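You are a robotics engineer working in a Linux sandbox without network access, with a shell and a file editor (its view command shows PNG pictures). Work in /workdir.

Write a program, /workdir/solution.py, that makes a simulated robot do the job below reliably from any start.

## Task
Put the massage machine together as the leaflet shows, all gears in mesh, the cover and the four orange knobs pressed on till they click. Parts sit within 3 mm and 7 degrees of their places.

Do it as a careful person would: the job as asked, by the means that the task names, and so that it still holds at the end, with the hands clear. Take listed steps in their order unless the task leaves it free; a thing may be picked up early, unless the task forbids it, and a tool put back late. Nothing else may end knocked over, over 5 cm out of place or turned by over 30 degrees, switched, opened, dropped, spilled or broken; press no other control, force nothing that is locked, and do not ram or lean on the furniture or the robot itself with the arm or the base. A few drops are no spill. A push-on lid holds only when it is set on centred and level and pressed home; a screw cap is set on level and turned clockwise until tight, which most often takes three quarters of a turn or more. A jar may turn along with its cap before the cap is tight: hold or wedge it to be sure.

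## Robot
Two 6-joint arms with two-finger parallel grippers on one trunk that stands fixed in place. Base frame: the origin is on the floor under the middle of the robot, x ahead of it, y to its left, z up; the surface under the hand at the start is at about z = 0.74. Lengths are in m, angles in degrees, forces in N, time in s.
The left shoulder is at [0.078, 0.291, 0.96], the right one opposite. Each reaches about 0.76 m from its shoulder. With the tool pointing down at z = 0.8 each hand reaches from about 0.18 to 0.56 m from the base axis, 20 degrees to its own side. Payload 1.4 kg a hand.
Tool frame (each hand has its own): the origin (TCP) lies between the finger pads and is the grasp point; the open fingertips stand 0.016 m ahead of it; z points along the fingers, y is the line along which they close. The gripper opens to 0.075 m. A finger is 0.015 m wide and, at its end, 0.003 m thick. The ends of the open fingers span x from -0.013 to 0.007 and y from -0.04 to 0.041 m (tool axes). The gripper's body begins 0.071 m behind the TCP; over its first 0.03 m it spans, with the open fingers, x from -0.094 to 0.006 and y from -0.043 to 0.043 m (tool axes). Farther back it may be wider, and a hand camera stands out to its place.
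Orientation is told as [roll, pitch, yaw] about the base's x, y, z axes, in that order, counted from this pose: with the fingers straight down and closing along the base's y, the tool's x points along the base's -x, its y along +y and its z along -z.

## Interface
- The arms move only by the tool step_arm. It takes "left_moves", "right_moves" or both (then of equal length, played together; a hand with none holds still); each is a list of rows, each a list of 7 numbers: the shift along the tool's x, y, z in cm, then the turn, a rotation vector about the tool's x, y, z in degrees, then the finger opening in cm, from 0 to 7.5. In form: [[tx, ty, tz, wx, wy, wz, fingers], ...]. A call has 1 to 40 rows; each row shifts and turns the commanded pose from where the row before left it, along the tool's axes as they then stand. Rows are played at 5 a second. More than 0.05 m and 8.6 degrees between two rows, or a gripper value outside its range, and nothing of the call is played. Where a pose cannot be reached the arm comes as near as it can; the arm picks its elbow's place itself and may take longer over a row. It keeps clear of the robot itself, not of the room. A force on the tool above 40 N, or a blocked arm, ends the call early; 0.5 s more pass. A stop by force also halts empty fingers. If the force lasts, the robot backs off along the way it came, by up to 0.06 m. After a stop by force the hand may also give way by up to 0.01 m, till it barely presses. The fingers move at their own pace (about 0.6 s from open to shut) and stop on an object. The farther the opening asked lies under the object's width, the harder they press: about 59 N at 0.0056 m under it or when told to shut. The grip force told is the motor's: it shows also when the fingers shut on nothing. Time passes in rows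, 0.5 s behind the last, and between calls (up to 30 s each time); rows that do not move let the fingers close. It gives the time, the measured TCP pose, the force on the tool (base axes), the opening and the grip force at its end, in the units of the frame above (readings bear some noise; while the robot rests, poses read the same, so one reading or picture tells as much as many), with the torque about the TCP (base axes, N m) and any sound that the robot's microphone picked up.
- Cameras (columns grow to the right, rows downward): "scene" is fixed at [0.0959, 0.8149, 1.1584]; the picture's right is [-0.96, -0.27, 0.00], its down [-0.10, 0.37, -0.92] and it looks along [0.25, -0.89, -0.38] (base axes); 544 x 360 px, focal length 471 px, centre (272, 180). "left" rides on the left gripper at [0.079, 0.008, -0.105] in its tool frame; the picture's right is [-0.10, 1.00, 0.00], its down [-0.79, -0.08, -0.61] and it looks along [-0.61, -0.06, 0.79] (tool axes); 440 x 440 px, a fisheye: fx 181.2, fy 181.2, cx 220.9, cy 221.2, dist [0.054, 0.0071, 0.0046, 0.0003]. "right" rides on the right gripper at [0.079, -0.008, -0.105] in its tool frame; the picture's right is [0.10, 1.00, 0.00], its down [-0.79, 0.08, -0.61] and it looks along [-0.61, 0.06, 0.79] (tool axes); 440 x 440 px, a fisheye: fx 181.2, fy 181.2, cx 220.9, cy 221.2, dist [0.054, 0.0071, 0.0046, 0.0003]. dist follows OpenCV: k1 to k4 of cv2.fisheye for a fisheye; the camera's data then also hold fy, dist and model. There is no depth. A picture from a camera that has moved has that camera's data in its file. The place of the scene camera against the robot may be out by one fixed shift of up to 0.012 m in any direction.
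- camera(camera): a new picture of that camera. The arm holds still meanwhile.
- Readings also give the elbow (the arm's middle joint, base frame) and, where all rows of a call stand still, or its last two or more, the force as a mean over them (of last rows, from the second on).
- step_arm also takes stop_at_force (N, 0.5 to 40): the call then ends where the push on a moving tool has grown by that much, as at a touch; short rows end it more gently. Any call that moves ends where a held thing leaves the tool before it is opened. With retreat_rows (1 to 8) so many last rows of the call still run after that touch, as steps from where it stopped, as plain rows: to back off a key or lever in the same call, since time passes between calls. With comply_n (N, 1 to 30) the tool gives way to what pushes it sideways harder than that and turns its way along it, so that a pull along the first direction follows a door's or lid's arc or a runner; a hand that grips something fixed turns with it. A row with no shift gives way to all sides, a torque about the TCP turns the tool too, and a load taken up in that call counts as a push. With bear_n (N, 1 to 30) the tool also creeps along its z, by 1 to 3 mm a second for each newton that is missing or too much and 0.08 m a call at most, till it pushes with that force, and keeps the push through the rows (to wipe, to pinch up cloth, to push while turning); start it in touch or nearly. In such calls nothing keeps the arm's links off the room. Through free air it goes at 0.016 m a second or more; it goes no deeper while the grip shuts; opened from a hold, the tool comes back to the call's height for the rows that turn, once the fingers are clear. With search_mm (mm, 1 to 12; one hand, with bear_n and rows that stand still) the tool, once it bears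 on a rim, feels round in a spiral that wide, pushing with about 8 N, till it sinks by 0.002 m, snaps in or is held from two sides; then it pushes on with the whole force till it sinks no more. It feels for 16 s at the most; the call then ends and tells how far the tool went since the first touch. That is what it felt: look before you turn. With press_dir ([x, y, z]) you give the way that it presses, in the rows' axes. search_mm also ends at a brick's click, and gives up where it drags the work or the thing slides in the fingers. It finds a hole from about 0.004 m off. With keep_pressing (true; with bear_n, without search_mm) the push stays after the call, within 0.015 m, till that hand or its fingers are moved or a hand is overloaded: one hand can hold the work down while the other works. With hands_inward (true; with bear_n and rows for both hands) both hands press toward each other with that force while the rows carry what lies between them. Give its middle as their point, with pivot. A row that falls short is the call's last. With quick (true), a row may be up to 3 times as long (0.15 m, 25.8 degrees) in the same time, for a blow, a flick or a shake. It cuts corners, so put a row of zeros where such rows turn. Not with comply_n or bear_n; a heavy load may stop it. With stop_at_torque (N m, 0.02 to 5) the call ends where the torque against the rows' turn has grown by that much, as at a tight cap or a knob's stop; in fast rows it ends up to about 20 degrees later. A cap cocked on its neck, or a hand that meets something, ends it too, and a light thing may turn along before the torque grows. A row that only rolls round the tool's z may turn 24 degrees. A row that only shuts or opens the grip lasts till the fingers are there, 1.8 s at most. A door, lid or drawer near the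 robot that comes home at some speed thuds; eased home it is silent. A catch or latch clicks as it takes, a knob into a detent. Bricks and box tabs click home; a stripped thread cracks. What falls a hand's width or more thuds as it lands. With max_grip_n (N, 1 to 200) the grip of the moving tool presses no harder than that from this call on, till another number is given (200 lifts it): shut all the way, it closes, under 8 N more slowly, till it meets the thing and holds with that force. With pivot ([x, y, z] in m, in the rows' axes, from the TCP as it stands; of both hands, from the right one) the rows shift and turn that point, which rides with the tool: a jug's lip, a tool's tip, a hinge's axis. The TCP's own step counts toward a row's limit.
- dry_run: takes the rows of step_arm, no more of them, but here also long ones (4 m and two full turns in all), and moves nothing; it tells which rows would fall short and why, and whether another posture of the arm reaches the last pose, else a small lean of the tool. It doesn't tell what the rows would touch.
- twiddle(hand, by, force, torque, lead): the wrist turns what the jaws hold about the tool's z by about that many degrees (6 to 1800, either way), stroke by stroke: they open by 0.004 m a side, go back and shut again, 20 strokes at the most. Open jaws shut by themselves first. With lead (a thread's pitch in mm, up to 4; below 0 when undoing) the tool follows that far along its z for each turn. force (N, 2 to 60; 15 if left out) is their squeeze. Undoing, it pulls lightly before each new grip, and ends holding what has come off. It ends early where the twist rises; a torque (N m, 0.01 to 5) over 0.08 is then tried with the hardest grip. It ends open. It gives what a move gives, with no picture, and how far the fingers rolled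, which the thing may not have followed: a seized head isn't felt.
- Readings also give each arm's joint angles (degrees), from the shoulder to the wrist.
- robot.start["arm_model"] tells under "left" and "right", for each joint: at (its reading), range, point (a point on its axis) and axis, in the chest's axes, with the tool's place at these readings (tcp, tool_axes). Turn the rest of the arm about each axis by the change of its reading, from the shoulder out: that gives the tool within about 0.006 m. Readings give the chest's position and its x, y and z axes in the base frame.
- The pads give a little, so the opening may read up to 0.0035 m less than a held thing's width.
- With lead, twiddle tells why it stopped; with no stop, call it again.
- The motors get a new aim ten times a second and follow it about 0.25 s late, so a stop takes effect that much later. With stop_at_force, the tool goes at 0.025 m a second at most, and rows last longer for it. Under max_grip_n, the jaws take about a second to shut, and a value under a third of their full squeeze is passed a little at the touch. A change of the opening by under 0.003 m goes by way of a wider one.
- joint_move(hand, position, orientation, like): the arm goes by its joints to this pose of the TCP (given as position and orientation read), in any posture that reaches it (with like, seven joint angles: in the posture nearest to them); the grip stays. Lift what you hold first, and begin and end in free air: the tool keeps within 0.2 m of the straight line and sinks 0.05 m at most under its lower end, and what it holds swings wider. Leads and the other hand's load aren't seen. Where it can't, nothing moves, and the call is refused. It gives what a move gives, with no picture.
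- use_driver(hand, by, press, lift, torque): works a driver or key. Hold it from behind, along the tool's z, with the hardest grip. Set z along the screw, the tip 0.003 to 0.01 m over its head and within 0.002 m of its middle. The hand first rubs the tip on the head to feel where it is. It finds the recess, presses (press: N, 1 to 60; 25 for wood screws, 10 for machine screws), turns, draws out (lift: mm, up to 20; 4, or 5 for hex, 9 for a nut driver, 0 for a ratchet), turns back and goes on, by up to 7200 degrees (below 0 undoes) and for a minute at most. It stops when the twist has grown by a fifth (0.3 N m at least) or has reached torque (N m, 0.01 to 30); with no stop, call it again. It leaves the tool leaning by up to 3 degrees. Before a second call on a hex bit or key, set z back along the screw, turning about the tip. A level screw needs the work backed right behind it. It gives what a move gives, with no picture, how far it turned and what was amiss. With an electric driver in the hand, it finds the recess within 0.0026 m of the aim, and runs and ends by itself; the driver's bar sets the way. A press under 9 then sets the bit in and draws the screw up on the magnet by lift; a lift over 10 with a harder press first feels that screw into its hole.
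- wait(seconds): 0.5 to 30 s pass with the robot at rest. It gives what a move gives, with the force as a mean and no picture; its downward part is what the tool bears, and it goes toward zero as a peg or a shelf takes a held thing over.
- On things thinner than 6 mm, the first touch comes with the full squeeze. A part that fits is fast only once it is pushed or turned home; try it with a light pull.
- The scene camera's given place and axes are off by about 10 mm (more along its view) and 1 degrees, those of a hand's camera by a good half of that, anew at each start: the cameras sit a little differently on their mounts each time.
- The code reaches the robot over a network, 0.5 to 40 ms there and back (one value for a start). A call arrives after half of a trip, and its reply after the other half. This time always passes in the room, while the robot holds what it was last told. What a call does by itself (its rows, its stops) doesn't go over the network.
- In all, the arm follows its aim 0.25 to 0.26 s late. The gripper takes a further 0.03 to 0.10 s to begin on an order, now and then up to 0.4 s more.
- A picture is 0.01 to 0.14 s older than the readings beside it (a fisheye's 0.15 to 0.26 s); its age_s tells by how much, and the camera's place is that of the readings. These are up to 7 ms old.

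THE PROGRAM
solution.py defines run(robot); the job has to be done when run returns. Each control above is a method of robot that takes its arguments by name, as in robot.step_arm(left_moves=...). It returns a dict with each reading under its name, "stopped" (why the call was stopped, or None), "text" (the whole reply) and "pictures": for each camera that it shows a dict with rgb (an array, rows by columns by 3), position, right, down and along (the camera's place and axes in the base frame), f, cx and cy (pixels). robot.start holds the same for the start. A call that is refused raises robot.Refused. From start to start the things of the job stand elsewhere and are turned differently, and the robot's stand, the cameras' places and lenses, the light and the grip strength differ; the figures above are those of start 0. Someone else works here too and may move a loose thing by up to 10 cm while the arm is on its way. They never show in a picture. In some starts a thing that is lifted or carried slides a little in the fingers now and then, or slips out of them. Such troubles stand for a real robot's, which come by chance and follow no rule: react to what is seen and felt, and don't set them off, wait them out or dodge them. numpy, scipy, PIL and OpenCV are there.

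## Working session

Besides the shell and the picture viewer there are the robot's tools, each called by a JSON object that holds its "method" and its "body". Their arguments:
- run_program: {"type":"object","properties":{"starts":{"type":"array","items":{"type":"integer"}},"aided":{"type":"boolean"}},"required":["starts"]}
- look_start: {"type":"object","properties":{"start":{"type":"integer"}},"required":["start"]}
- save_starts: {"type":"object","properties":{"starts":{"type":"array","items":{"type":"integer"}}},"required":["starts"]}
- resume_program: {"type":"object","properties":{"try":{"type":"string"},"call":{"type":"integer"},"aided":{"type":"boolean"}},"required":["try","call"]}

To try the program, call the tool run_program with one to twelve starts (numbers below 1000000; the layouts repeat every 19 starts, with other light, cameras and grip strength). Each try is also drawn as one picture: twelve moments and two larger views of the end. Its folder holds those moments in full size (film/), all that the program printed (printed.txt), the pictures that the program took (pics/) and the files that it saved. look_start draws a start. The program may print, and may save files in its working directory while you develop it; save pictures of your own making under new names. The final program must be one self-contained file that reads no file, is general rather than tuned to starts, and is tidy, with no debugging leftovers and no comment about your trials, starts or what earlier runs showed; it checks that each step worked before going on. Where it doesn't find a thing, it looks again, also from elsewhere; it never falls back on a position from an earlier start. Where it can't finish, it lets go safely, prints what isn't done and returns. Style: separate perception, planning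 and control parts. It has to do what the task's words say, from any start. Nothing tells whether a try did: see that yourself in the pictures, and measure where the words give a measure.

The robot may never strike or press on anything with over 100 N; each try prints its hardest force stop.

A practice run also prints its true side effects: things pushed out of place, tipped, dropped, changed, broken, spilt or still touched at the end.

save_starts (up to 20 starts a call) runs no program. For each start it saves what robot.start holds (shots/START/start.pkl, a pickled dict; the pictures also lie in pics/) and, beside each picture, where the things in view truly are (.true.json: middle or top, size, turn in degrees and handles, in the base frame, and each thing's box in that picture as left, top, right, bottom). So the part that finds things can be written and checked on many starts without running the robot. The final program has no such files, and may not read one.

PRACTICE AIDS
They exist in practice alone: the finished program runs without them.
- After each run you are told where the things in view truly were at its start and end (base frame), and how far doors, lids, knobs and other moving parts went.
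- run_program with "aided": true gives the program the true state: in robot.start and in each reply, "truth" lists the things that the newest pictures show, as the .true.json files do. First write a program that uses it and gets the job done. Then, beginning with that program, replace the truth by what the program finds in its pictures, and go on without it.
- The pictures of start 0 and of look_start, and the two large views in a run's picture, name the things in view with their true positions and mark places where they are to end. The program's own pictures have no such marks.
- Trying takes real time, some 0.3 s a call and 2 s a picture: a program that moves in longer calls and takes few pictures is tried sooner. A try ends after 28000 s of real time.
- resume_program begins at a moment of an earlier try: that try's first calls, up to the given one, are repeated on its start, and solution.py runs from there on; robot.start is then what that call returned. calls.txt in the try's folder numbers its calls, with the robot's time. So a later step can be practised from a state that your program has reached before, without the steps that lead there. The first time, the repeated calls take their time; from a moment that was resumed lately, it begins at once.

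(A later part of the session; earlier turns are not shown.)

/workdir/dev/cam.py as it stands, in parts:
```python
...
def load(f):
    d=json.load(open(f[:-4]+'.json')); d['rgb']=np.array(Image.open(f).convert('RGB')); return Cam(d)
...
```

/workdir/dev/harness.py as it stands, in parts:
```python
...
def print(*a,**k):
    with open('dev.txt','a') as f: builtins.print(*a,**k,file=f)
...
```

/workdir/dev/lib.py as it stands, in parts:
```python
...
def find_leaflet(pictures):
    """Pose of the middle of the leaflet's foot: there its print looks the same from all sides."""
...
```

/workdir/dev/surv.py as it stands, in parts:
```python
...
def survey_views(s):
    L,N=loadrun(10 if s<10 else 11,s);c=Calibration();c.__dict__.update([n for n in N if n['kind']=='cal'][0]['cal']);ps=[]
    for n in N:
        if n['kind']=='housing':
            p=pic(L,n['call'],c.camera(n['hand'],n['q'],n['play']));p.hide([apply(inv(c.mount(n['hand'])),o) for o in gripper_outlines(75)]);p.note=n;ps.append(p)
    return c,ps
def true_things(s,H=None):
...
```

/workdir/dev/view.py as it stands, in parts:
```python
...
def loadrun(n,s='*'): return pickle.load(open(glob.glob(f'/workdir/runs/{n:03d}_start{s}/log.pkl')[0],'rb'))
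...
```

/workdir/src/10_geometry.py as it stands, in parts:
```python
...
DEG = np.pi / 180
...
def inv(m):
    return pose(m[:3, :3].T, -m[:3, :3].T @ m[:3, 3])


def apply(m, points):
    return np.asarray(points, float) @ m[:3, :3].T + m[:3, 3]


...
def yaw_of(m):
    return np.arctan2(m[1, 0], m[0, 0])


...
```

```bash
cd /workdir; cat src/40_calibration.py src/45_scene.py src/60_control.py
```

```text
# ----------------------------------------------------------------------------
# Perception: where the hands truly are, learnt from pictures of the housing
# ----------------------------------------------------------------------------
SLACK = np.radians([0.145, 0.055, 0.03, 0.047, 0.056, 0.05])  # half the play in each joint's gear


class Calibration:
    """Kalman filter over both arms' reading errors and the housing's place on the table."""

    OFFSET, BASE, MOUNT, SAG, PLAY, DRIFT = (slice(6 * i, 6 * i + 6) for i in range(6))
    ARM_MEAN = np.r_[np.radians([0, 0.6, -0.4, 0, 0, 0]), 0, 0, -2.6, 0, -1.05 * DEG, 0, 0.55, [0] * 5,
                     np.radians([0, 0.042, 0.05, 0.475, 2.2, 0]), -SLACK, [0] * 6]
    ARM_SPREAD = np.r_[np.radians([1, 0.5, 0.5, 2.7, 2.3, 2.7]), 12, 4, 2, np.radians([0.35, 0.3, 0.2]),
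                       0.3, 0.3, 0.5, [0.3 * DEG] * 3, np.radians([1e-4, 0.015, 0.05, 0.15, 0.3, 1e-4]),
                       [0.03 * DEG] * 6, [0.7] * 3, [0.09 * DEG] * 3]
    ARM = {"left": slice(0, 36), "right": slice(36, 72)}
    HOUSING = slice(72, 75)

    def __init__(self):
        self.state = np.r_[self.ARM_MEAN, self.ARM_MEAN, 400, 0, 0]
        self.doubt = np.diag(np.r_[self.ARM_SPREAD, self.ARM_SPREAD, 1, 1, 1] ** 2)
        self.mounts = {hand: nominal_mount(hand) for hand in SIDE}

    @property
    def housing(self):
        return flat(*self.state[self.HOUSING])

    def set_housing(self, place, spread=(50, 50, 0.3)):
        self.state[self.HOUSING] = place[0, 3], place[1, 3], yaw_of(place)
        self.doubt[self.HOUSING, :] = self.doubt[:, self.HOUSING] = 0
        self.loosen_housing(spread)

    def loosen_housing(self, spread):
        self.doubt[self.HOUSING, self.HOUSING] += np.diag(np.square(spread))

    def travelled(self, hand, distance):
        """What a picture told about the small unexplained error fades as the arm moves on."""
        keep = np.exp(-(distance + 5) / 80)
        drift = np.arange(72)[self.ARM[hand]][self.DRIFT]
        self.state[drift] *= keep
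        self.doubt[drift, :] *= keep
        self.doubt[:, drift] *= keep
        self.doubt[drift, drift] += (1 - keep ** 2) * self.ARM_SPREAD[self.DRIFT] ** 2

    def tool(self, hand, q, play=0.0, state=None):
        """True tool pose for read joint angles; `play` tells on which side each joint's slack lies."""
        x = (self.state if state is None else state)[self.ARM[hand]]
        bent = q + x[self.OFFSET] + x[self.SAG] * gravity_torques(links(hand, q)) + x[self.PLAY] * play
        shoulder = shift(60, 300 * SIDE[hand], 900)
        flange = shoulder @ nudge(x[self.BASE]) @ inv(shoulder) @ forward(hand, bent)
        return flange @ nudge(x[self.DRIFT] - (0, 0, 2.9, 0, 0, 0))

    def mount(self, hand, state=None):
        x = (self.state if state is None else state)[self.ARM[hand]]
        return nudge(x[self.MOUNT]) @ self.mounts[hand]

    def camera(self, hand, q, play, state=None):
        return self.tool(hand, q, play, state) @ self.mount(hand, state)

    def joints(self, hand, tool, rounds=4):
        """Readings at which the tool truly has this pose, or None."""
        offset = self.state[self.ARM[hand]][self.OFFSET]
        aim = tool
        for _ in range(rounds):
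            q = inverse(hand, aim)
            if q is None:
                return None
            q = q - offset
            aim = aim @ inv(self.tool(hand, q)) @ tool
        return q

    def _view(self, hand, q, play, state):
        """The housing's pose in the camera's axes, and its derivative by the state."""
        def seen(x):
            return inv(self.camera(hand, q, play, x)) @ flat(*x[self.HOUSING])

        here, jacobian = seen(state), np.zeros((6, 75))
        for i in np.r_[self.ARM[hand], self.HOUSING]:
            jacobian[:, i] = change(here, seen(state + 1e-5 * (np.arange(75) == i))) / 1e-5
        return here, jacobian

    def expect(self, hand, q, play):
        seen, jacobian = self._view(hand, q, play, self.state)
        return seen, jacobian @ self.doubt @ jacobian.T

    def learn(self, hand, q, play, fit):
        state = self.state
        for _ in range(5):
            seen, jacobian = self._view(hand, q, play, state)
            doubt = np.linalg.solve(np.eye(75) + self.doubt @ jacobian.T @ fit.info @ jacobian, self.doubt)
            miss = change(seen, fit.seen) + jacobian @ (state - self.state)
            before, state = state, self.state + doubt @ jacobian.T @ (fit.pull + fit.info @ miss)
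            if np.abs(jacobian @ (state - before) * (1, 1, 1, 200, 200, 200)).max() < 3:
                break
        self.state, self.doubt = state, (doubt + doubt.T) / 2


def find_mount(picture, hand, opening):
    """The camera's place on the gripper, from the outline of the fingers."""
    prior = inv(nominal_mount(hand))
    along = nominal_mount(hand)[:3, 2]
    guesses = [prior @ pose(at=along * d + aside) for d in (-12, -6, 0, 6, 12)
               for aside in ((0, 0, 0), (0, 5, 0), (0, -5, 0), (4, 0, 3), (-4, 0, -3))]
    fit = best_fit(picture, guesses, fingers_shape(opening), [6] * 3 + [0.006] * 3, prior=prior)
    return inv(fit.seen), fit.score
# ----------------------------------------------------------------------------
# Perception: what is known of the scene, and what a picture adds to it
# ----------------------------------------------------------------------------
HOUSING_SHAPE = housing_shape()
HOUSING_BOX = Prism(oblong(110, 75, 14.5, (2, 2)), 0, 50)
TABLE_LOW, TABLE_HIGH = np.array([140, -560]), np.array([790, 560])


class Part:
    """`place` is in the base frame while the part is loose, the tool's while held, the housing's once mounted."""

    def __init__(self, kind, place):
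        self.kind, self.place = kind, place

    def hulls(self, frame=np.eye(4)):
        return [apply(frame @ self.place, hull) for hull in self.kind.solid.hulls()]


class Scene:
    def __init__(self):
        self.calibration = Calibration()
        self.machine_found = False
        self.leaflet = None
        self.loose, self.mounted = [], []
        self.footing = []  # spots known to be on the table

    @property
    def housing(self):
        return self.calibration.housing

    @property
    def cover(self):
        return next((part for part in self.mounted if part.kind is COVER), None)

    def machine_shape(self):
        return moved_shape(COVER.solid, self.cover.place) if self.cover else HOUSING_SHAPE

    def mounted_hulls(self, but=None):
        """Hulls of the mounted parts that can hide the machine's own edges."""
        outside = (DRIVE, DISC, KNOB) if self.cover else KINDS
        hulls = [hull for part in self.mounted if part.kind in outside and part is not but
                 for hull in part.hulls(self.housing)]
        return [hull for hull in hulls if not self.cover or hull[:, 2].max() > TABLE + 55]

    def track_machine(self, picture, arm):
        """Fits the machine near where it is expected, and learns from it where the hand truly is."""
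        seen, doubt = self.calibration.expect(arm.hand, arm.q, arm.play)
        if not self.machine_found or picture.steepness(self.housing[:3, 3]) < 0.45:
            return False
        fit = fit_edges(picture.without(self.mounted_hulls()), seen, self.machine_shape(), 4 * doubt, WIDEST)
        if fit.share(least=130) < 0.55:
            return False
        miss = change(seen, fit.seen)
        if miss @ np.linalg.solve(doubt + np.linalg.pinv(fit.info), miss) > 30:
            self.calibration.loosen_housing((5, 5, 0.03))
        self.calibration.learn(arm.hand, arm.q, arm.play, fit)
        return True

    def search_machine(self, picture, arm):
        """Seeks the machine all over the picture."""
        guesses = [flat(x, y, yaw + turn) for x, y, yaw in box_places(picture, TABLE + 51, 10) for turn in (0, np.pi)]
        if self.mounted:
            guesses = [g for g in guesses if np.cos(yaw_of(g) - yaw_of(self.housing)) > 0]
        spread = (30, 30, 3, 0.01, 0.01, 0.1) if self.mounted else (30, 30, 30, 0.1, 0.1, 0.1)
        fits = [fit_edges(picture, inv(picture.pose) @ g, self.machine_shape(), spread, WIDEST) for g in guesses]
        fits = [f for f in fits if f.share(least=200) > 0.5 and (self.mounted or f.share(RIDGE, VALLEY) > 0.35)]
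        if not fits:
            return False
        fit = max(fits, key=lambda f: f.share(least=200) + f.share(RIDGE, VALLEY))
        self.calibration.set_housing(picture.pose @ fit.seen)
        self.calibration.learn(arm.hand, arm.q, arm.play, fit)
        self.machine_found = True
        return True

    def table_only(self, picture):
        """The picture without the machine and the leaflet."""
        box = apply(self.housing, np.vstack([HOUSING_BOX.at(0), HOUSING_BOX.at(54)]))
        face = leaflet_points(self.leaflet, np.linspace(-215, 215, 12), np.linspace(3, 310, 8)[:, None])
        return picture.without([box, face.reshape(-1, 3)] + self.mounted_hulls())

    def missing(self, kind):
        return kind.count - sum(part.kind is kind for part in self.mounted + self.loose)

    def take_stock(self, pictures, kinds):
        """Finds the loose parts of these kinds anew."""
        pictures = [self.table_only(picture) for picture in pictures]
        for kind in kinds:
            self.loose = [part for part in self.loose if part.kind is not kind]
            if self.missing(kind):
                places = find_parts(pictures, kind, TABLE_LOW, TABLE_HIGH, self.missing(kind))
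                self.loose += [Part(kind, place) for place in places]
                self.footing += [place[:2, 3] for place in places]

    def see_loose(self, picture, part, turn_known):
        """Fits a loose part where it is expected. Returns whether it is there."""
        prior = flat(*part.place[:2, 3], yaw_of(part.place))
        spread = (4, 4, 1.2, 0.006, 0.006, 0.05) if turn_known else ON_TABLE
        fit = part.kind.fit(self.table_only(picture), prior, spread, turn_known)
        if fit.share(least=40) > 0.45:
            part.place = upright(picture.pose @ fit.seen)
        return fit.share(least=40) > 0.45

    def seek_loose(self, picture, part):
        """Seeks a part that is no longer in its place round about it."""
        at = part.place[:2, 3]
        others = [other.place[:2, 3] for other in self.loose if other is not part]
        for place in find_parts([self.table_only(picture)], part.kind, at - 130, at + 130, part.kind.count):
            if all(np.linalg.norm(place[:2, 3] - other) > 25 for other in others):
                part.place = place
                return True
        return False

    def see_mounted(self, picture, part, spread, turn_known=True):
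        """Fits a part in the machine. Gives the fit's score and the part's place in the housing."""
        above = [hull for other in self.mounted[self.mounted.index(part) + 1:] if other.kind in (DISC, KNOB)
                 for hull in other.hulls(self.housing)]
        fit = part.kind.fit(picture.without(above), self.housing @ part.place, spread, turn_known)
        return fit.share(least=30), inv(self.housing) @ picture.pose @ fit.seen

    def see_held(self, picture, arm):
        """Follows a part that slides in the fingers. Returns whether it is still to be seen there."""
        part, mount = arm.load, self.calibration.mount(arm.hand)
        doubt = doubt_at(inv(part.place), (1, 0.4, 1.5, 0.004, 0.02, 0.01))
        fit = fit_edges(picture, inv(mount) @ part.place, part.kind.solid, doubt, NARROW)
        if fit.share(least=25) > 0.4:
            part.place = mount @ fit.seen
        return fit.share(least=25) > 0.4
# ----------------------------------------------------------------------------
# Control: moving the soft arms to true poses
# ----------------------------------------------------------------------------
STICTION = np.radians([0.3, 1.15, 0.7, 0.8, 0.6, 0.5])  # how far each joint trails its command
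SLACK = np.radians([0.15, 0.08, 0.08, 0.08, 0.08, 0.08])


class Trouble(Exception):
    """A step did not go as planned."""


class Arm:
    def __init__(self, rig, hand):
        self.rig, self.hand = rig, hand
        self.aim = self.reading()
        self.q = inverse(hand, self.aim)
        self.play = np.zeros(6)
        self.asked_opening = 75.0
        self.told_mounts = []

    def _value(self, name):
        return self.rig.reply[f"{self.hand}_{name}"]

    def reading(self):
        turn = Rotation.from_euler("xyz", self._value("orientation"), degrees=True).as_matrix()
        return pose(turn @ DOWN, np.array(self._value("position")) * 1000)

    @property
    def opening(self):
        return self._value("grip_width") * 1000

    @property
    def force(self):
        return np.array(self.rig.reply.get(f"{self.hand}_mean force", self._value("wrist_force")))

    @property
    def tool(self):
        return self.rig.calibration.tool(self.hand, self.q, self.play)

    def update(self, reading):
        q = inverse(self.hand, reading)
        if q is None:
            return
        way = np.linalg.norm(change(forward(self.hand, self.q), reading) * (1, 1, 1, 150, 150, 150))
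        if way > 0.6:
            self.rig.calibration.travelled(self.hand, way)
            self.play = np.clip(self.play + (q - self.q) / SLACK, -1, 1)
        self.q = q

    def joints(self, tool):
        q = self.rig.calibration.joints(self.hand, tool)
        if joint_room(q) < 0:
            raise Trouble(f"the {self.hand} hand cannot reach there")
        return q

    def run(self, path, **options):
        """Plays joint poses, one a row. Returns why it was stopped early, or None."""
        for first in range(0, len(path), 40):
            rows = []
            for q in path[first:first + 40]:
                target = forward(self.hand, q)
                step = change(self.aim, target)
                rows.append([*(step[:3] / 10).tolist(), *np.degrees(step[3:]).tolist(), self.asked_opening / 10])
                self.aim = target
            reply = self.rig.call("step_arm", **{f"{self.hand}_moves": rows}, **options)
            short = "out of reach" in reply["text"]
            if short or reply["stopped"]:
                self.aim = self.reading()
                if "commanded pose is now the measured one" not in reply["text"]:
                    self.rig.call("joint_move", hand=self.hand, position=self._value("position"),
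                                  orientation=self._value("orientation"))
                return reply["stopped"] or "out of reach"
        return None

    @property
    def aimed(self):
        return inverse(self.hand, self.aim)

    def spaced(self, stations, step=40.0):
        """Rows along straight lines in joint space, easing in and out."""
        stations = [self.aimed] + list(stations)
        dense = np.vstack([np.linspace(a, b, 8, endpoint=False) for a, b in zip(stations, stations[1:])]
                          + [stations[-1]])
        tools = [forward(self.hand, q) for q in dense]
        moves = np.array([change(a, b) for a, b in zip(tools, tools[1:])])
        rows = np.r_[0, np.cumsum(np.maximum(np.linalg.norm(moves[:, :3], axis=1) / step,
                                             np.linalg.norm(moves[:, 3:], axis=1) / (7.5 * DEG)) + 1e-9)]
        count = int(np.ceil(rows[-1])) + (rows[-1] > 1)
        pace = np.ones(count)
        pace[[0, -1]] = 0.5
        marks = np.cumsum(pace) / pace.sum() * rows[-1]
        return list(np.stack([np.interp(marks, rows, column) for column in dense.T], 1))

    def shaken(self, q):
        """Rows that rock the joints free of their friction and come to rest at q."""
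        swing = 2.5 * STICTION * (1, -1, 1, 1, 1, 1)
        return [q + swing * (1 - 0.12 * k) * (-1) ** k for k in range(6)] + [q]

    def move(self, *tools, step=40.0, settle=False, hold=0):
        stations = [self.joints(tool) for tool in tools]
        path = self.spaced(stations, step)
        stop = self.run(path + (self.shaken(path[-1]) if settle else []) + [path[-1]] * hold)
        if stop:
            raise Trouble(f"the {self.hand} hand was stopped: {stop}")

    def straight(self, tool, step=25.0, **options):
        start = self.rig.calibration.tool(self.hand, self.aimed)
        self.move(*[between(start, tool, u) for u in (0.25, 0.5, 0.75, 1)], step=step, **options)

    def grip(self, opening, **options):
        self.asked_opening = float(np.clip(opening, 0, 75))
        self.run([self.aimed] * 2, **options)

    def picture(self):
        picture = Picture(self.rig.call("camera", camera=self.hand)["pictures"][self.hand])
        self.told_mounts.append(change(nominal_mount(self.hand), inv(self.reading()) @ picture.told))
        self.update(picture.told @ inv(nominal_mount(self.hand) @ nudge(np.mean(self.told_mounts, 0))))
        calibration = self.rig.calibration
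        picture.pose = calibration.camera(self.hand, self.q, self.play)
        picture.hide([apply(inv(calibration.mount(self.hand)), o) for o in gripper_outlines(self.opening)])
        return picture


class Rig:
    """The robot with its latest readings."""

    def __init__(self, robot):
        self.robot, self.reply = robot, robot.start
        self.calibration = Calibration()
        self.arms = {hand: Arm(self, hand) for hand in SIDE}

    def call(self, name, **arguments):
        reply = getattr(self.robot, name)(**arguments)
        if "left_position" in reply:
            self.reply = reply
            for arm in self.arms.values():
                arm.update(arm.reading())
        return reply
```

```bash
cd /workdir; cat src/50_planning.py; cat dev/harness.py dev/x2.py build.sh; cat dev/view.py
```

```text
# ----------------------------------------------------------------------------
# Planning: where each part belongs, how to hold it and which way to go
# ----------------------------------------------------------------------------
class Handling:
    """How a kind of part is held and put in.

    `width` lies between the fingers, `tip` is the fingertips' height over the part's foot, `yaws` are the
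    hand's turns against the part, and `depth` is how far over its seat the part first meets the machine.
    """

    def __init__(self, width, tip, depth, yaws=range(0, 360, 15)):
        self.width, self.tip, self.depth, self.yaws = width, tip, depth, np.radians(yaws)
        self.wide, self.ajar = width + 20, width + 7


HANDLING = {BATTERY: Handling(22, 17, 12, (0, 180)), MOTOR: Handling(14, 31, 12), IDLER: Handling(16, 10, 12),
            DRIVE: Handling(22, 13, 12), COVER: Handling(21, 12, 10, (90, 270)),
            DISC: Handling(22.5, 8.5, 10, [a + b for a in (0, 180) for b in range(-45, 46, 15)]),
            KNOB: Handling(28.6, 5.5, 10)}
TEETH = {MOTOR: 10, IDLER: 12, DRIVE: 24}
LEANS = np.radians([0, 10, 20, 30, 40, 50, -12])


class Seat:
    """A part's place in the housing as the leaflet shows it; `mate` is the seat that it meshes with or sits on."""

    def __init__(self, kind, x, y, z, yaw=0.0, mate=None):
        self.kind, self.drawn, self.mate = kind, flat(x, y, yaw * DEG, z), mate
        self.part = None

    def goal(self):
        """The place, adapted to how the mate truly sits."""
        if self.mate is None or self.mate.part is None:
            return self.drawn
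        mate, yaw = self.mate.part.place, yaw_of(self.drawn)
        if self.kind is KNOB:
            return mate @ inv(self.mate.drawn) @ self.drawn
        if self.kind is DISC:
            return self.drawn @ pose(rot_z(wrap(yaw_of(mate) - yaw, DRIVE.period)))
        own, other = TEETH[self.kind], TEETH[self.mate.kind]
        way = np.arctan2(*(self.drawn - self.mate.drawn)[1::-1, 3])
        meshed = way + np.pi + (np.pi - other * (yaw_of(mate) - way)) / own
        return self.drawn @ pose(rot_z(wrap(meshed - yaw, 2 * np.pi / own)))

    def goals(self):
        """The goal in all turns that look alike."""
        step = 15 * DEG if self.kind is KNOB else self.kind.period
        return [self.goal() @ pose(rot_z(k * step)) for k in range(round(2 * np.pi / step))]


def leaflet_steps():
    """The seats in the leaflet's order; those of one step may be filled in any order."""
    motor = Seat(MOTOR, *MOTOR_RING, 6.3, 18)
    idler = Seat(IDLER, POSTS[1], 0, 27.2, 15, motor)
    idlers = [idler, Seat(IDLER, POSTS[2], 0, 27.2, 0, idler)]
    drives = [Seat(DRIVE, POSTS[0], 0, 27.2, 0, idlers[0]), Seat(DRIVE, POSTS[3], 0, 27.2, 7.5, idlers[1])]
    discs = [Seat(DISC, POSTS[0], 0, 59.2, 0, drives[0]), Seat(DISC, POSTS[3], 0, 59.2, 97.5, drives[1])]
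    knobs = [Seat(KNOB, *apply(disc.drawn, (x, 0, 6)), mate=disc) for disc in discs for x in (-29, 29)]
    return [[Seat(BATTERY, 0, -42.75, 6.3)], [motor], idlers[:1], idlers[1:], drives, [Seat(COVER, 0, 0, 43.7)],
            discs, knobs]


def hand_points(opening):
    """Points on the gripper, its camera and the wrist, in the tool's axes."""
    edges = np.linspace(FINGER, np.roll(FINGER, -1, 0), 8, endpoint=False).reshape(-1, 3)
    thick = np.interp(edges[:, 2], (-62, -52, -29, -6, 16), (26, 23, 14.3, 7.1, 2.9))
    finger = np.vstack([edges * (1, 0, 1), np.c_[edges[:, 0], thick * np.clip(1 + edges[:, 0] / 80, 0, 1), edges[:, 2]]])
    points = [(finger + (0, opening / 2, 0)) * (1, s, 1) for s in (1, -1)]
    points += [Prism(oblong(50, 45, 0, (6, 6)) - (44, 0), 0, 0).at(z) for z in (-66, -100)]
    points += [Prism(circle(45, (-44, 0), 12), 0, 0).at(z) for z in (-135, -170, -210)]
    points += [Prism(circle(22, (87, 0), 8), 0, 0).at(z) for z in (-96, -132)]
    return np.vstack(points + [np.linspace((0, 0, -115), (70, 0, -105), 6)])


class Relief:
    """Heights of all that a hand must keep clear of, grown by several margins."""

    CELL, CORNER = 2.0, np.array([40, -720])
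    MARGINS, COSTS = (2, 4, 8, 16), (np.inf, 3, 1, 0.3)

    def __init__(self, scene, but=None):
        heights = np.zeros((720, 450), np.float32)
        inner = oblong(106, 71, 11, (2, 2))[::-1]
        wall = np.vstack([HOUSING_BOX.outline, HOUSING_BOX.outline[:1], inner, inner[:1]])
        tops = [Prism(wall, 0, 0).at(50)] + [Prism(circle(6, (x, 0), 8), 0, 0).at(39) for x in POSTS]
        tops = [apply(scene.housing, top) for top in tops]
        for parts, frame in ((scene.loose, np.eye(4)), (scene.mounted, scene.housing)):
            tops += [apply(frame @ part.place, prism.at(prism.high))
                     for part in parts if part is not but for prism in part.kind.solid.prisms]
        for up in np.arange(0, 310, 5):
            strip = leaflet_points(scene.leaflet, np.array([-240, 240]), up + 5) - scene.leaflet[:3, 0] * 6
            tops.append(np.vstack([strip, strip[::-1] + scene.leaflet[:3, 0] * 60]))
        for top in sorted(tops, key=lambda top: top[0, 2]):
            corners = np.rint((top[:, :2] - self.CORNER) / self.CELL * 16).astype(np.int32)
            cv2.fillPoly(heights, [corners], float(top[0, 2] - TABLE), shift=4)
        heights[:, :int((120 - self.CORNER[0]) / self.CELL)] = 400
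        self.grown = []
        for margin in self.MARGINS:
            size = 2 * int(margin / self.CELL) + 1
            grown = cv2.dilate(heights, cv2.getStructuringElement(cv2.MORPH_ELLIPSE, (size, size)))
            self.grown.append(grown + np.where(grown > 0, margin / 2, 1))

    def crowding(self, points):
        cells = np.clip(np.rint((points[:, :2] - self.CORNER) / self.CELL).astype(int), 0, (449, 719))
        return next((cost for cost, grown in zip(self.COSTS, self.grown)
                     if (points[:, 2] - TABLE < grown[cells[:, 1], cells[:, 0]]).any()), 0)


class Plan:
    """A hand's way of taking a part, and where the part then goes: to a seat, or to a stop on the table."""

    def __init__(self, cost, part, hand, yaw, lean):
        self.cost, self.part, self.hand, self.yaw, self.lean = cost, part, hand, yaw, lean
        self.seat = self.stop = None

    def grasp(self):
        return self.part.place @ grip_on(self.part.kind, self.yaw, self.lean)


def grip_on(kind, yaw, lean):
    """The tool's pose in the axes of the part that it holds."""
    return tool_pose((0, 0, HANDLING[kind].tip + 5.5 * abs(np.sin(lean))), yaw, lean) @ shift(z=-16)


class Planner:
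    def __init__(self, scene):
        self.scene, self.calibration = scene, scene.calibration

    def room(self, hand, tool):
        return joint_room(self.calibration.joints(hand, tool, 3))

    def pose_cost(self, hand, tool, points, relief, rise=35):
        """How awkward it is to come down to this pose."""
        cost = relief.crowding(apply(tool, points))
        if cost == np.inf:
            return cost
        room = self.room(hand, tool)
        if room > 3 * DEG:
            room = min(room, self.room(hand, shift(z=rise) @ tool))
        return cost + max(0, 3 - room / (7 * DEG)) if room > 3 * DEG else np.inf

    def plans(self, part, goals, lean_cost, hands=tuple(SIDE)):
        """All ways of carrying a part to one of these goals in the base frame, the best first."""
        kind, relief = part.kind, Relief(self.scene, part)
        wide, ajar = hand_points(HANDLING[kind].wide), hand_points(HANDLING[kind].ajar)
        plans = []
        for hand, lean in itertools.product(hands, LEANS):
            @functools.cache
            def put_cost(step):
                place = flat(*goals[0][:2, 3], 0, goals[0][2, 3])
                return self.pose_cost(hand, place @ grip_on(kind, step * 10 * DEG, lean), ajar, relief)

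            for yaw in HANDLING[kind].yaws:
                cost = self.pose_cost(hand, part.place @ grip_on(kind, yaw, lean), wide, relief)
                if cost < np.inf:
                    cost += min(put_cost(round(wrap(yaw_of(goal) + yaw) / (10 * DEG))) for goal in goals)
                    plans.append(Plan(cost + lean_cost * lean ** 2 + (lean < 0), part, hand, yaw, lean))
        return sorted((plan for plan in plans if plan.cost < np.inf), key=lambda plan: plan.cost)

    def to_seat(self, part, seat):
        plans = self.plans(part, [self.scene.housing @ goal for goal in seat.goals()], 10)
        for plan in plans:
            plan.seat = seat
        return plans

    def free_spots(self, part):
        """Places on the table, amid those where parts have stood, with room round them."""
        relief = Relief(self.scene, part)
        hull = cv2.convexHull(np.float32(self.scene.footing))
        ring = np.vstack([circle(r, count=40) for r in np.linspace(0, part.kind.solid.radius + 14, 6)])
        spots = []
        for x, y in itertools.product(range(200, 620, 15), range(-300, 400, 15)):
            inside = cv2.pointPolygonTest(hull, (x, y), True) > -5
            if inside and relief.crowding(np.c_[ring + (x, y), np.full(len(ring), TABLE + 2)]) <= 1:
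                spots.append(np.array([x, y]))
        return spots

    def via_table(self, part, seat):
        """Ways of first setting the part down where a hand can take it better."""
        options, tried = [], []
        first = min(SIDE, key=lambda hand: np.linalg.norm((part.place[:3, 3] - shoulder_of(hand))[:2]))
        second = min(SIDE, key=lambda hand: np.linalg.norm((self.scene.housing @ seat.drawn)[:2, 3] - shoulder_of(hand)[:2]))

        def stretch(spot):
            return max(abs(np.linalg.norm(spot - shoulder_of(hand)[:2]) - 420) for hand in (first, second))

        for spot in sorted(self.free_spots(part), key=stretch):
            if len(tried) < 6 and all(np.linalg.norm(spot - other) > 45 for other in tried):
                tried.append(spot)
                before = part.place
                part.place = flat(*spot, yaw_of(self.scene.housing @ seat.drawn))
                stop, onward = part.place, self.to_seat(part, seat)
                part.place = before
                turns = np.arange(0, 2 * np.pi - 1e-6, min(part.kind.period, 30 * DEG) if part.kind in (KNOB, IDLER, MOTOR) else part.kind.period)
                stops = [stop @ pose(rot_z(turn)) for turn in turns]
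                for plan in self.plans(part, stops, 1.5)[:5] if onward else []:
                    plan.cost, plan.seat, plan.stop = plan.cost + onward[0].cost + 2, seat, stops
                    options.append(plan)
        return options

    def ranked(self, part, seat):
        plans = self.to_seat(part, seat)
        if not plans or plans[0].cost > 4:
            plans += self.via_table(part, seat)
        return sorted(plans, key=lambda plan: plan.cost)

    def best_turn(self, arm, goals):
        """Of goals in the base frame that look alike, the index of the one best reached with the part as it is held."""
        relief, points = Relief(self.scene), hand_points(HANDLING[arm.load.kind].ajar)
        costs = []
        for goal in goals:
            tool = goal @ inv(arm.load.place)
            cost = self.pose_cost(arm.hand, tool, points, relief)
            costs.append(cost + (0.3 * self.calibration.joints(arm.hand, tool)[5] ** 2 if cost < np.inf else 0))
        return int(np.argmin(costs)) if min(costs) < np.inf else None

    def within_reach(self, hand, tool, radius=700):
        """The pose, drawn toward the shoulder as far as is needed."""
        away = (tool[:3, 3] - shoulder_of(hand)) * (1, 1, 0)
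        distance = np.linalg.norm(away)
        for new in np.arange(min(distance, radius), 100, -5):
            drawn = pose(at=away * (new / distance - 1)) @ tool
            if self.room(hand, drawn) > 3 * DEG:
                return drawn
        return tool

    def route(self, arm, target):
        """Poses to pass on the way to a target: up, across and down."""
        points = hand_points(max(arm.opening, arm.asked_opening))
        if arm.load:
            points = np.vstack([points] + arm.load.hulls())
        relief, start, best = Relief(self.scene), arm.tool, (np.inf, None)
        for height, radius in itertools.product((45, 75, 105, 140, 190), (700, 440, 360)):
            ends = [shift(z=max(0, TABLE + height - apply(tool, points)[:, 2].min())) @ tool for tool in (start, target)]
            way = [self.within_reach(arm.hand, end, r) for end, r in zip(np.repeat(ends, 2, 0), (700, radius, radius, 700))]
            stations = [self.calibration.joints(arm.hand, tool) for tool in way]
            if min(joint_room(q) for q in stations) < 0:
                continue
            passed = np.vstack([np.linspace(a, b, 3 + int(np.abs(b - a).max() / (2.5 * DEG)))
                                for a, b in zip(stations, stations[1:])])
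            crowding = relief.crowding(np.vstack([apply(self.calibration.tool(arm.hand, q), points) for q in passed]))
            if best[1] is None or crowding < best[0]:
                best = (crowding, way)
            if crowding == 0:
                break
        return (best[1] or []) + [target]
import pickle, os, time, traceback
np.set_printoptions(precision=2,suppress=True,linewidth=200)
import builtins
def print(*a,**k):
    with open('dev.txt','a') as f: builtins.print(*a,**k,file=f)
class Logged:
    def __init__(s,robot): s._r=robot; s.start=robot.start; s.Refused=robot.Refused; s.log=[('start',{},robot.start)]; s.notes=[]
    def __getattr__(s,name):
        def f(**k):
            r=getattr(s._r,name)(**k); s.log.append((name,k,r)); return r
        return f
    def note(s,**k): s.notes.append(dict(k,call=len(s.log)-1))
    def save(s): pickle.dump((s.log,s.notes),open('log.pkl','wb'))
def truth(rig,word):
    return [(np.array(t['centre'])*1e3,np.radians(t['yaw'])) for t in rig.robot.start['truth'] if word in t['name']]
def look_housing(arm,passes=NARROW,shape=None,show=False):
    cal=arm.rig.calibration;p=arm.picture()
    seen,cov=cal.expect(arm.hand,arm.q,arm.play)
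    p.balance(p.project(apply(seen,[(x,y,5) for x in range(-80,81,8) for y in range(-50,51,8)])))
    f=fit_edges(p,seen,shape or housing_shape(),cov*4,passes)
    if show: print(arm.hand,'housing',round(f.score,2),f.count,change(seen,f.seen)*[1,1,1,57.3,57.3,57.3])
    if f.score>.4: cal.learn(arm.hand,arm.q,arm.play,f)
    p.pose=cal.camera(arm.hand,arm.q,arm.play)
    arm.rig.robot.note(kind='housing',hand=arm.hand,q=arm.q,play=arm.play,fit=f.__dict__,pose=p.pose,tool=arm.tool)
    return p,f
def park(arm): arm.move(tool_pose((250,400*SIDE[arm.hand],950)))
def quick_cal(rig,n=5):
    cal=rig.calibration;rng=np.random.default_rng(0)
    for h in SIDE:
        cal.mounts[h],sc=find_mount(Picture(rig.robot.start['pictures'][h]),h,75)
    c,a=truth(rig,'housing')[0];cal.set_housing(flat(c[0],c[1],a),(.5,.5,.01))
    park(rig.arms['right'])
    for h in SIDE:
        arm=rig.arms[h];k=0
        while k<n:
            at=c+[rng.uniform(0,80),rng.uniform(-70,70),0];at[2]=rng.uniform(850,900)
            M=tool_pose(at,np.radians(rng.uniform(-60,60)-35*SIDE[h]),np.radians(rng.uniform(0,15)))
            if joint_room(cal.joints(h,M))<.1: continue
            arm.move(M,hold=2)
            if k==0:
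                p=arm.picture();seen,cov=cal.expect(h,arm.q,arm.play)
                F=[fit_edges(p,inv(p.pose)@flat(x,y,a+wrap(b-a,np.pi)),housing_shape(),[30,30,30,.1,.1,.1],((12,6),)+WIDE) for x,y,b in box_places(p,790,8)]
                f=max(F,key=lambda f:f.score*min(f.count,200));print('first',f.score);cal.learn(h,arm.q,arm.play,f)
            else: look_housing(arm,((12,6),)+WIDE if k<3 else WIDE,show=True)
            k+=1
        park(arm)
def run(robot):
    robot=Logged(robot);rig=Rig(robot)
    try: experiment(rig)
    finally: robot.save()
def wide(arm,p):
    cal=arm.rig.calibration
    F=[fit_edges(p,inv(p.pose)@flat(x,y,a+k),housing_shape(),[30,30,30,.1,.1,.1],WIDEST) for x,y,a in box_places(p,790,10) for k in (0,np.pi)]
    if not F: return None
    f=max(F,key=lambda f:f.share(least=200)+f.share(RIDGE,VALLEY));print('wide',arm.hand,round(f.score,2),f.count,round(f.share(RIDGE,VALLEY),2))
    return f if f.share(least=200)>.5 and f.share(RIDGE,VALLEY)>.35 else None
def look(arm,tag='housing'):
    cal=arm.rig.calibration;p=arm.picture();f=None
    if arm.rig.known:
        seen,cov=cal.expect(arm.hand,arm.q,arm.play)
        p.balance(p.project(apply(seen,[(x,y,5) for x in range(-80,81,8) for y in range(-50,51,8)])))
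        f=fit_edges(p,seen,housing_shape(),cov*4,WIDEST)
        print(arm.hand,'housing',round(f.score,2),f.count,round(f.share(RIDGE,VALLEY),2),change(seen,f.seen)*[1,1,1,57.3,57.3,57.3])
        if f.share(least=150)<.55: f=None
    if f is None and tag=='housing': f=wide(arm,p)
    if f is not None:
        if not arm.rig.known: cal.set_housing(p.pose@f.seen);arm.rig.known=True
        cal.learn(arm.hand,arm.q,arm.play,f)
    p.pose=cal.camera(arm.hand,arm.q,arm.play)
    arm.rig.robot.note(kind=tag,hand=arm.hand,q=arm.q,play=arm.play,fit=f and f.__dict__,pose=p.pose,tool=arm.tool,opening=arm.opening)
    return p,f
def near(arm,at,yaw,lean):
    s=SIDE[arm.hand];sh=np.array([60,300*s]);at=np.array(at,float)
    for _ in range(40):
        d=at[:2]-sh;M=tool_pose(at,np.arctan2(d[1],d[0])+s*yaw*DEG,lean*DEG)
        if joint_room(arm.rig.calibration.joints(arm.hand,M))>.1: return M
        at[:2]-=10*unit(d)
def survey(rig):
    cal=rig.calibration;rig.known=False
    for h in SIDE:
        cal.mounts[h],sc=find_mount(Picture(rig.robot.start['pictures'][h]),h,75)
    for h in SIDE: look(rig.arms[h])
    park(rig.arms['right'])
    for h in SIDE:
        arm=rig.arms[h];s=SIDE[h]
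        for dx,dy,z,yaw,lean in ((40,50,930,20,0),(-20,170,890,-25,0),(60,330,900,-20,15),(130,170,890,15,25),(110,0,880,35,20),(10,-40,860,-30,5)):
            H=cal.housing[:3,3] if rig.known else (400,0,0)
            arm.move(near(arm,(H[0]+dx,H[1]+s*dy,z),yaw,lean),hold=1);look(arm)
        park(arm)
    rig.robot.note(kind='cal',cal=dict(cal.__dict__))
def experiment(rig):
    survey(rig)
#!/bin/bash
# ./build.sh [experiment.py]: concatenates src/*.py (plus dev harness and experiment) into solution.py
cd /workdir
python - "$@" <<'P'
import glob,sys
parts=[open(f).read().rstrip('\n') for f in sorted(glob.glob('src/*.py'))]
lib='\n\n\n'.join(parts)+'\n'
open('dev/lib.py','w').write(lib)
extra=[open(f).read() for f in (['dev/harness.py']+sys.argv[1:] if sys.argv[1:] else [])]
open('solution.py','w').write('\n\n'.join([lib]+extra))
P
import sys;sys.path.insert(0,'/workdir/dev')
from lib import *
import pickle,glob
from PIL import Image
np.set_printoptions(precision=2,suppress=True,linewidth=200)
def loadrun(n,s='*'): return pickle.load(open(glob.glob(f'/workdir/runs/{n:03d}_start{s}/log.pkl')[0],'rb'))
def pic(L,i,pose=None):
    d=list(L[i][2]['pictures'].values())[0];p=Picture(d);p.raw=d['rgb']
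    if pose is not None: p.pose=pose
    return p
def save(a,f='/workdir/tmp/a.png'): Image.fromarray(np.clip(a,0,255).astype(np.uint8)).save(f)
def crop(p,target,half,n=400,up=None):
    z=np.array(target)-p.pose[:3,3];z=unit(z)
    y=-np.array(up,float) if up is not None else p.pose[:3,1]
    x=unit(np.cross(y,z));y=np.cross(z,x)
    u=np.linspace(-half,half,n);U,V=np.meshgrid(u,u)
    uv=p.pixels(np.array(target)+U[...,None]*x+V[...,None]*y).astype(np.float32)
    return cv2.remap(p.raw,uv,None,cv2.INTER_CUBIC)
def grid(ims,w):
    ims=list(ims)+[np.zeros_like(ims[0])]*(-len(ims)%w)
    return np.vstack([np.hstack(ims[i:i+w]) for i in range(0,len(ims),w)])
def zoom(p,c,half,n=400,curves=(),gain=1.3,label=None):
    "raw pixel crop around pixel c with curves (camera-frame points) drawn"
    k=n/(2*half);A=np.array([[k,0,n/2-k*c[0]],[0,k,n/2-k*c[1]]])
    im=np.clip(cv2.warpAffine(p.raw,A,(n,n),flags=cv2.INTER_CUBIC)*float(gain),0,255).astype(np.uint8)
    for X,col in zip(curves,[(0,255,0),(255,0,255),(0,255,255),(255,255,0)]*9):
        for u in p.project(X)*k+A[:,2]:
            if np.all(np.abs(u)<5000): cv2.circle(im,tuple(np.rint(u*16).astype(int)),12,col,-1,cv2.LINE_AA,4)
    if label: cv2.putText(im,str(label),(3,14),0,.45,(255,255,0),1,cv2.LINE_AA)
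    return im
```

View /workdir/start0/pics/000_scene.png

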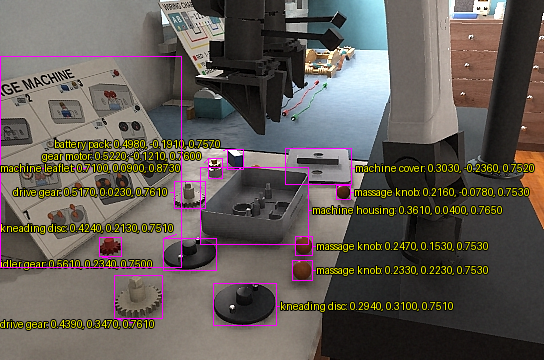

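```bash
cd /workdir; cat > tmp/t1.py <<'E'
import sys;sys.path.insert(0,'dev')
from view import *
L,N=loadrun(9)
for t in L[0][2]['truth'][:4]: print(t)
print([t['name'] for t in L[0][2]['truth']])
L,N=loadrun(13,0)
seen=set()
for n,k,r in L:
    key=(n,tuple(sorted(set(k)-{'left_moves','right_moves'})))
    if key not in seen and n!='start':
        seen.add(key);print(key,list(r.keys())[-8:]);print(r['text'][:900]);print()
E
python tmp/t1.py | cut -c1-1200; cat tmp/p2.py; cat dev/surv.py
```

```text
{'name': 'machine housing', 'centre': [0.312, 0.049, 0.765], 'size': [0.22, 0.15, 0.05], 'yaw': -88.0, 'tilt': 0, 'foot_top_z': [0.74, 0.79]}
{'name': 'gear motor', 'centre': [0.435, 0.051, 0.76], 'size': [0.032, 0.032, 0.04], 'yaw': -83.0, 'tilt': 0, 'foot_top_z': [0.74, 0.78]}
{'name': 'battery pack', 'centre': [0.544, -0.244, 0.757], 'size': [0.052, 0.022, 0.034], 'yaw': -5.0, 'tilt': 0, 'foot_top_z': [0.74, 0.774]}
{'name': 'idler gear', 'centre': [0.474, 0.216, 0.75], 'size': [0.034, 0.034, 0.021], 'yaw': -73.0, 'tilt': 0, 'foot_top_z': [0.74, 0.761]}
['machine housing', 'gear motor', 'battery pack', 'idler gear', 'drive gear', 'kneading disc', 'idler gear', 'drive gear', 'kneading disc', 'massage knob', 'massage knob', 'massage knob', 'massage knob', 'machine cover', 'machine leaflet']
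('step_arm', ()) ['right_grip_width', 'right_finger_force', 'right_joint angles', 'right_elbow', "right joints allow a turn about the tool's z of", 'chest position', 'chest axes', 'pictures']
time: 2.5
left_position: [0.3013, 0.1499, 0.9638]
left_orientation: [0.3, -0.8, 0.0]
left_wrist_force: [1.3, 0.6, -0.7]
left_torque: [-0.02, 0.02, -0.02]
left_grip_width: 0.0749
left_finger_force: 0.1
left_joint angles: [28.1, 10.5, 0.0, 96.6, 72.3, 90.7, 28.1]
left_elbow: [0.12, 0.268, 1.2199]
right_position: [0.249, -0.4001, 0.9502]
right_orientation: [-0.4, 0.8, 0.0]
right_wrist_force: [5.1, -0.4, 1.5]
right_torque: [-0.08, 0.08, -0.07]
right_grip_width: 0.0749
right_finger_force: 0.0
right_joint angles: [-22.8, -2.9, 0.0, 114.4, 69.1, 90.7, -22.8]
right_elbow: [0.0661, -0.302, 1.2239]
right joints allow a turn about the tool's z of: [150.0, -100.0]
chest position: [0.0001, 0.0001, 0.9601]
chest axes: [[1.0, 0.0, 0.0], [0.0, 1.0, 0.0], [0.0, 0.0, 1.0]]

import sys;sys.path.insert(0,'dev')
from surv import *
import time
K=dict(battery=BATTERY,motor=MOTOR,idler=IDLER,drive=DRIVE,cover=COVER,disc=DISC,knob=KNOB)
for s in map(int,sys.argv[1:]):
    t0=time.time();c,ps=survey_views(s);T=true_things(s);sc=Scene();H=[m for k,m in T if k=='housing'][0];sc.calibration.set_housing(H)
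    sc.leaflet=H@inv(c.housing)@find_leaflet(ps);sc.loose=[Part(K[k],m) for k,m in T if k in K];sc.footing=[p.place[:2,3] for p in sc.loose];pl=Planner(sc);o=[]
    for step in leaflet_steps():
        todo=list(step)
        while todo:
            seat=todo.pop(0);parts=[p for p in sc.loose if p.kind is seat.kind]
            if not parts: continue
            P=sorted([q for p in parts for q in pl.to_seat(p,seat)[:1]],key=lambda q:q.cost);part=P[0].part if P else parts[0]
            R=pl.ranked(part,seat)
            o.append(seat.kind.name[:3]+(f"{R[0].hand[0].upper()}{R[0].lean/DEG:.0f}:{R[0].cost:.1f}{'*' if R[0].stop else ''}" if R else ' NONE'))
            sc.loose.remove(part);part.place=seat.goal();seat.part=part;sc.mounted.append(part)
    print(s,*o,round(time.time()-t0))
from view import *
import json
def survey_views(s):
    L,N=loadrun(10 if s<10 else 11,s);c=Calibration();c.__dict__.update([n for n in N if n['kind']=='cal'][0]['cal']);ps=[]
    for n in N:
        if n['kind']=='housing':
            p=pic(L,n['call'],c.camera(n['hand'],n['q'],n['play']));p.hide([apply(inv(c.mount(n['hand'])),o) for o in gripper_outlines(75)]);p.note=n;ps.append(p)
    return c,ps
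def true_things(s,H=None):
    th={}
    for c in('scene','left','right'):
        for t in json.load(open(f'/workdir/shots/{s}/pics/000_{c}.true.json'))['things']: th[(t['name'],tuple(t['centre']))]=t
    out=[(next((w for w in 'housing motor battery idler drive disc knob cover leaflet'.split() if w in t['name']),t['name']),flat(t['centre'][0]*1e3,t['centre'][1]*1e3,np.radians(t['yaw']))) for t in th.values()]
    if H is not None:
        A=H@inv([m for k,m in out if k=='housing'][0]);out=[(k,A@m) for k,m in out]
    return out
```

```bash
cd /workdir; export OMP_NUM_THREADS=1 OPENBLAS_NUM_THREADS=1; ./build.sh; cat > tmp/t2.py <<'E'
import sys;sys.path.insert(0,'dev')
from surv import *
for s in range(19):
    c,ps=survey_views(s);T=true_things(s);H=[m for k,m in T if k=='housing'][0]
    f=H@inv(c.housing)@find_leaflet(ps)
    t=[t for cam in('scene','left','right') for t in json.load(open(f'/workdir/shots/{s}/pics/000_{cam}.true.json'))['things'] if 'leaflet' in t['name']][0]
    cen=np.array(t['centre'])*1e3
    near=sorted([(np.round(apply(inv(f),m[:3,3])[:2]).tolist(),k) for k,m in T if k not in('leaflet',)],key=lambda a:-a[0][0])[:2]
    print(s,t['size'],t['yaw'],t['tilt'],cen,'found',f[:2,3].round(),round(yaw_of(f)/DEG),'rel',apply(inv(f),cen).round(),near)
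E
python tmp/t2.py
```

```text
0 [0.42, 0.193, 0.265] -92.0 0 [710.  90. 873.] found [611.  88.] -1 rel [ 99.   4. 133.] [([83.0, -250.0], 'idler'), ([-53.0, 145.0], 'idler')]Traceback (most recent call last):
  File "/workdir/tmp/t2.py", line 6, in <module>
    t=[t for cam in('scene','left','right') for t in json.load(open(f'/workdir/shots/{s}/pics/000_{cam}.true.json'))['things'] if 'leaflet' in t['name']][0]
      ~~~~~~~~~~~~~~~~~~~~~~~~~~~~~~~~~~~~~~~~~~~~~~~~~~~~~~~~~~~~~~~~~~~~~~~~~~~~~~~~~~~~~~~~~~~~~~~~~~~~~~~~~~~~~~~~~~~~~~~~~~~~~~~~~~~~~~~~~~~~~~~~~~~^^^
IndexError: list index out of range
```

```bash
cd /workdir; export OMP_NUM_THREADS=1 OPENBLAS_NUM_THREADS=1; sed -i "s/ if 'leaflet' in t\['name'\]\]\[0\]/ if 'leaflet' in t['name']]\n    if not t: print(s,'none',f[:2,3].round());continue\n    t=t[0]/" tmp/t2.py; python tmp/t2.py
```

```text
0 [0.42, 0.193, 0.265] -92.0 0 [710.  90. 873.] found [611.  88.] -1 rel [ 99.   4. 133.] [([83.0, -250.0], 'idler'), ([-53.0, 145.0], 'idler')]
1 none [700.  10.]
2 none [707. -51.]
3 [0.42, 0.193, 0.265] -84.0 0 [642.  23. 873.] found [545.  -5.] 6 rel [ 99.  16. 133.] [([24.0, 283.0], 'knob'), ([-28.0, -238.0], 'battery')]
4 [0.42, 0.193, 0.265] -93.0 0 [720.  49. 873.] found [623.  44.] -2 rel [ 97.   9. 133.] [([20.0, -257.0], 'battery'), ([-46.0, -200.0], 'motor')]
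5 none [599.  18.]
6 none [706. -40.]
7 none [702. -98.]
8 [0.42, 0.193, 0.265] -95.0 0 [639.  45. 873.] found [537.  50.] -6 rel [102.   7. 133.] [([11.0, -373.0], 'idler'), ([-0.0, -303.0], 'battery')]
9 none [755. -48.]
10 none [669. -52.]
11 none [704.   6.]
12 [0.42, 0.193, 0.265] -91.0 0 [697.  15. 873.] found [597.   5.] -1 rel [100.  11. 133.] [([50.0, -273.0], 'drive'), ([-44.0, 15.0], 'motor')]
13 [0.42, 0.193, 0.265] -89.0 0 [697.  56. 873.] found [595.  43.] 2 rel [102.  10. 133.] [([-10.0, -332.0], 'idler'), ([-46.0, 151.0], 'motor')]
14 none [653.  50.]
15 none [712.  -7.]
16 none [640. 116.]
17 none [706. -86.]
18 [0.42, 0.193, 0.265] -87.0 0 [652. -34. 873.] found [556. -48.] 2 rel [ 97.  10. 133.] [([-68.0, 45.0], 'motor'), ([-75.0, -191.0], 'battery')]
```

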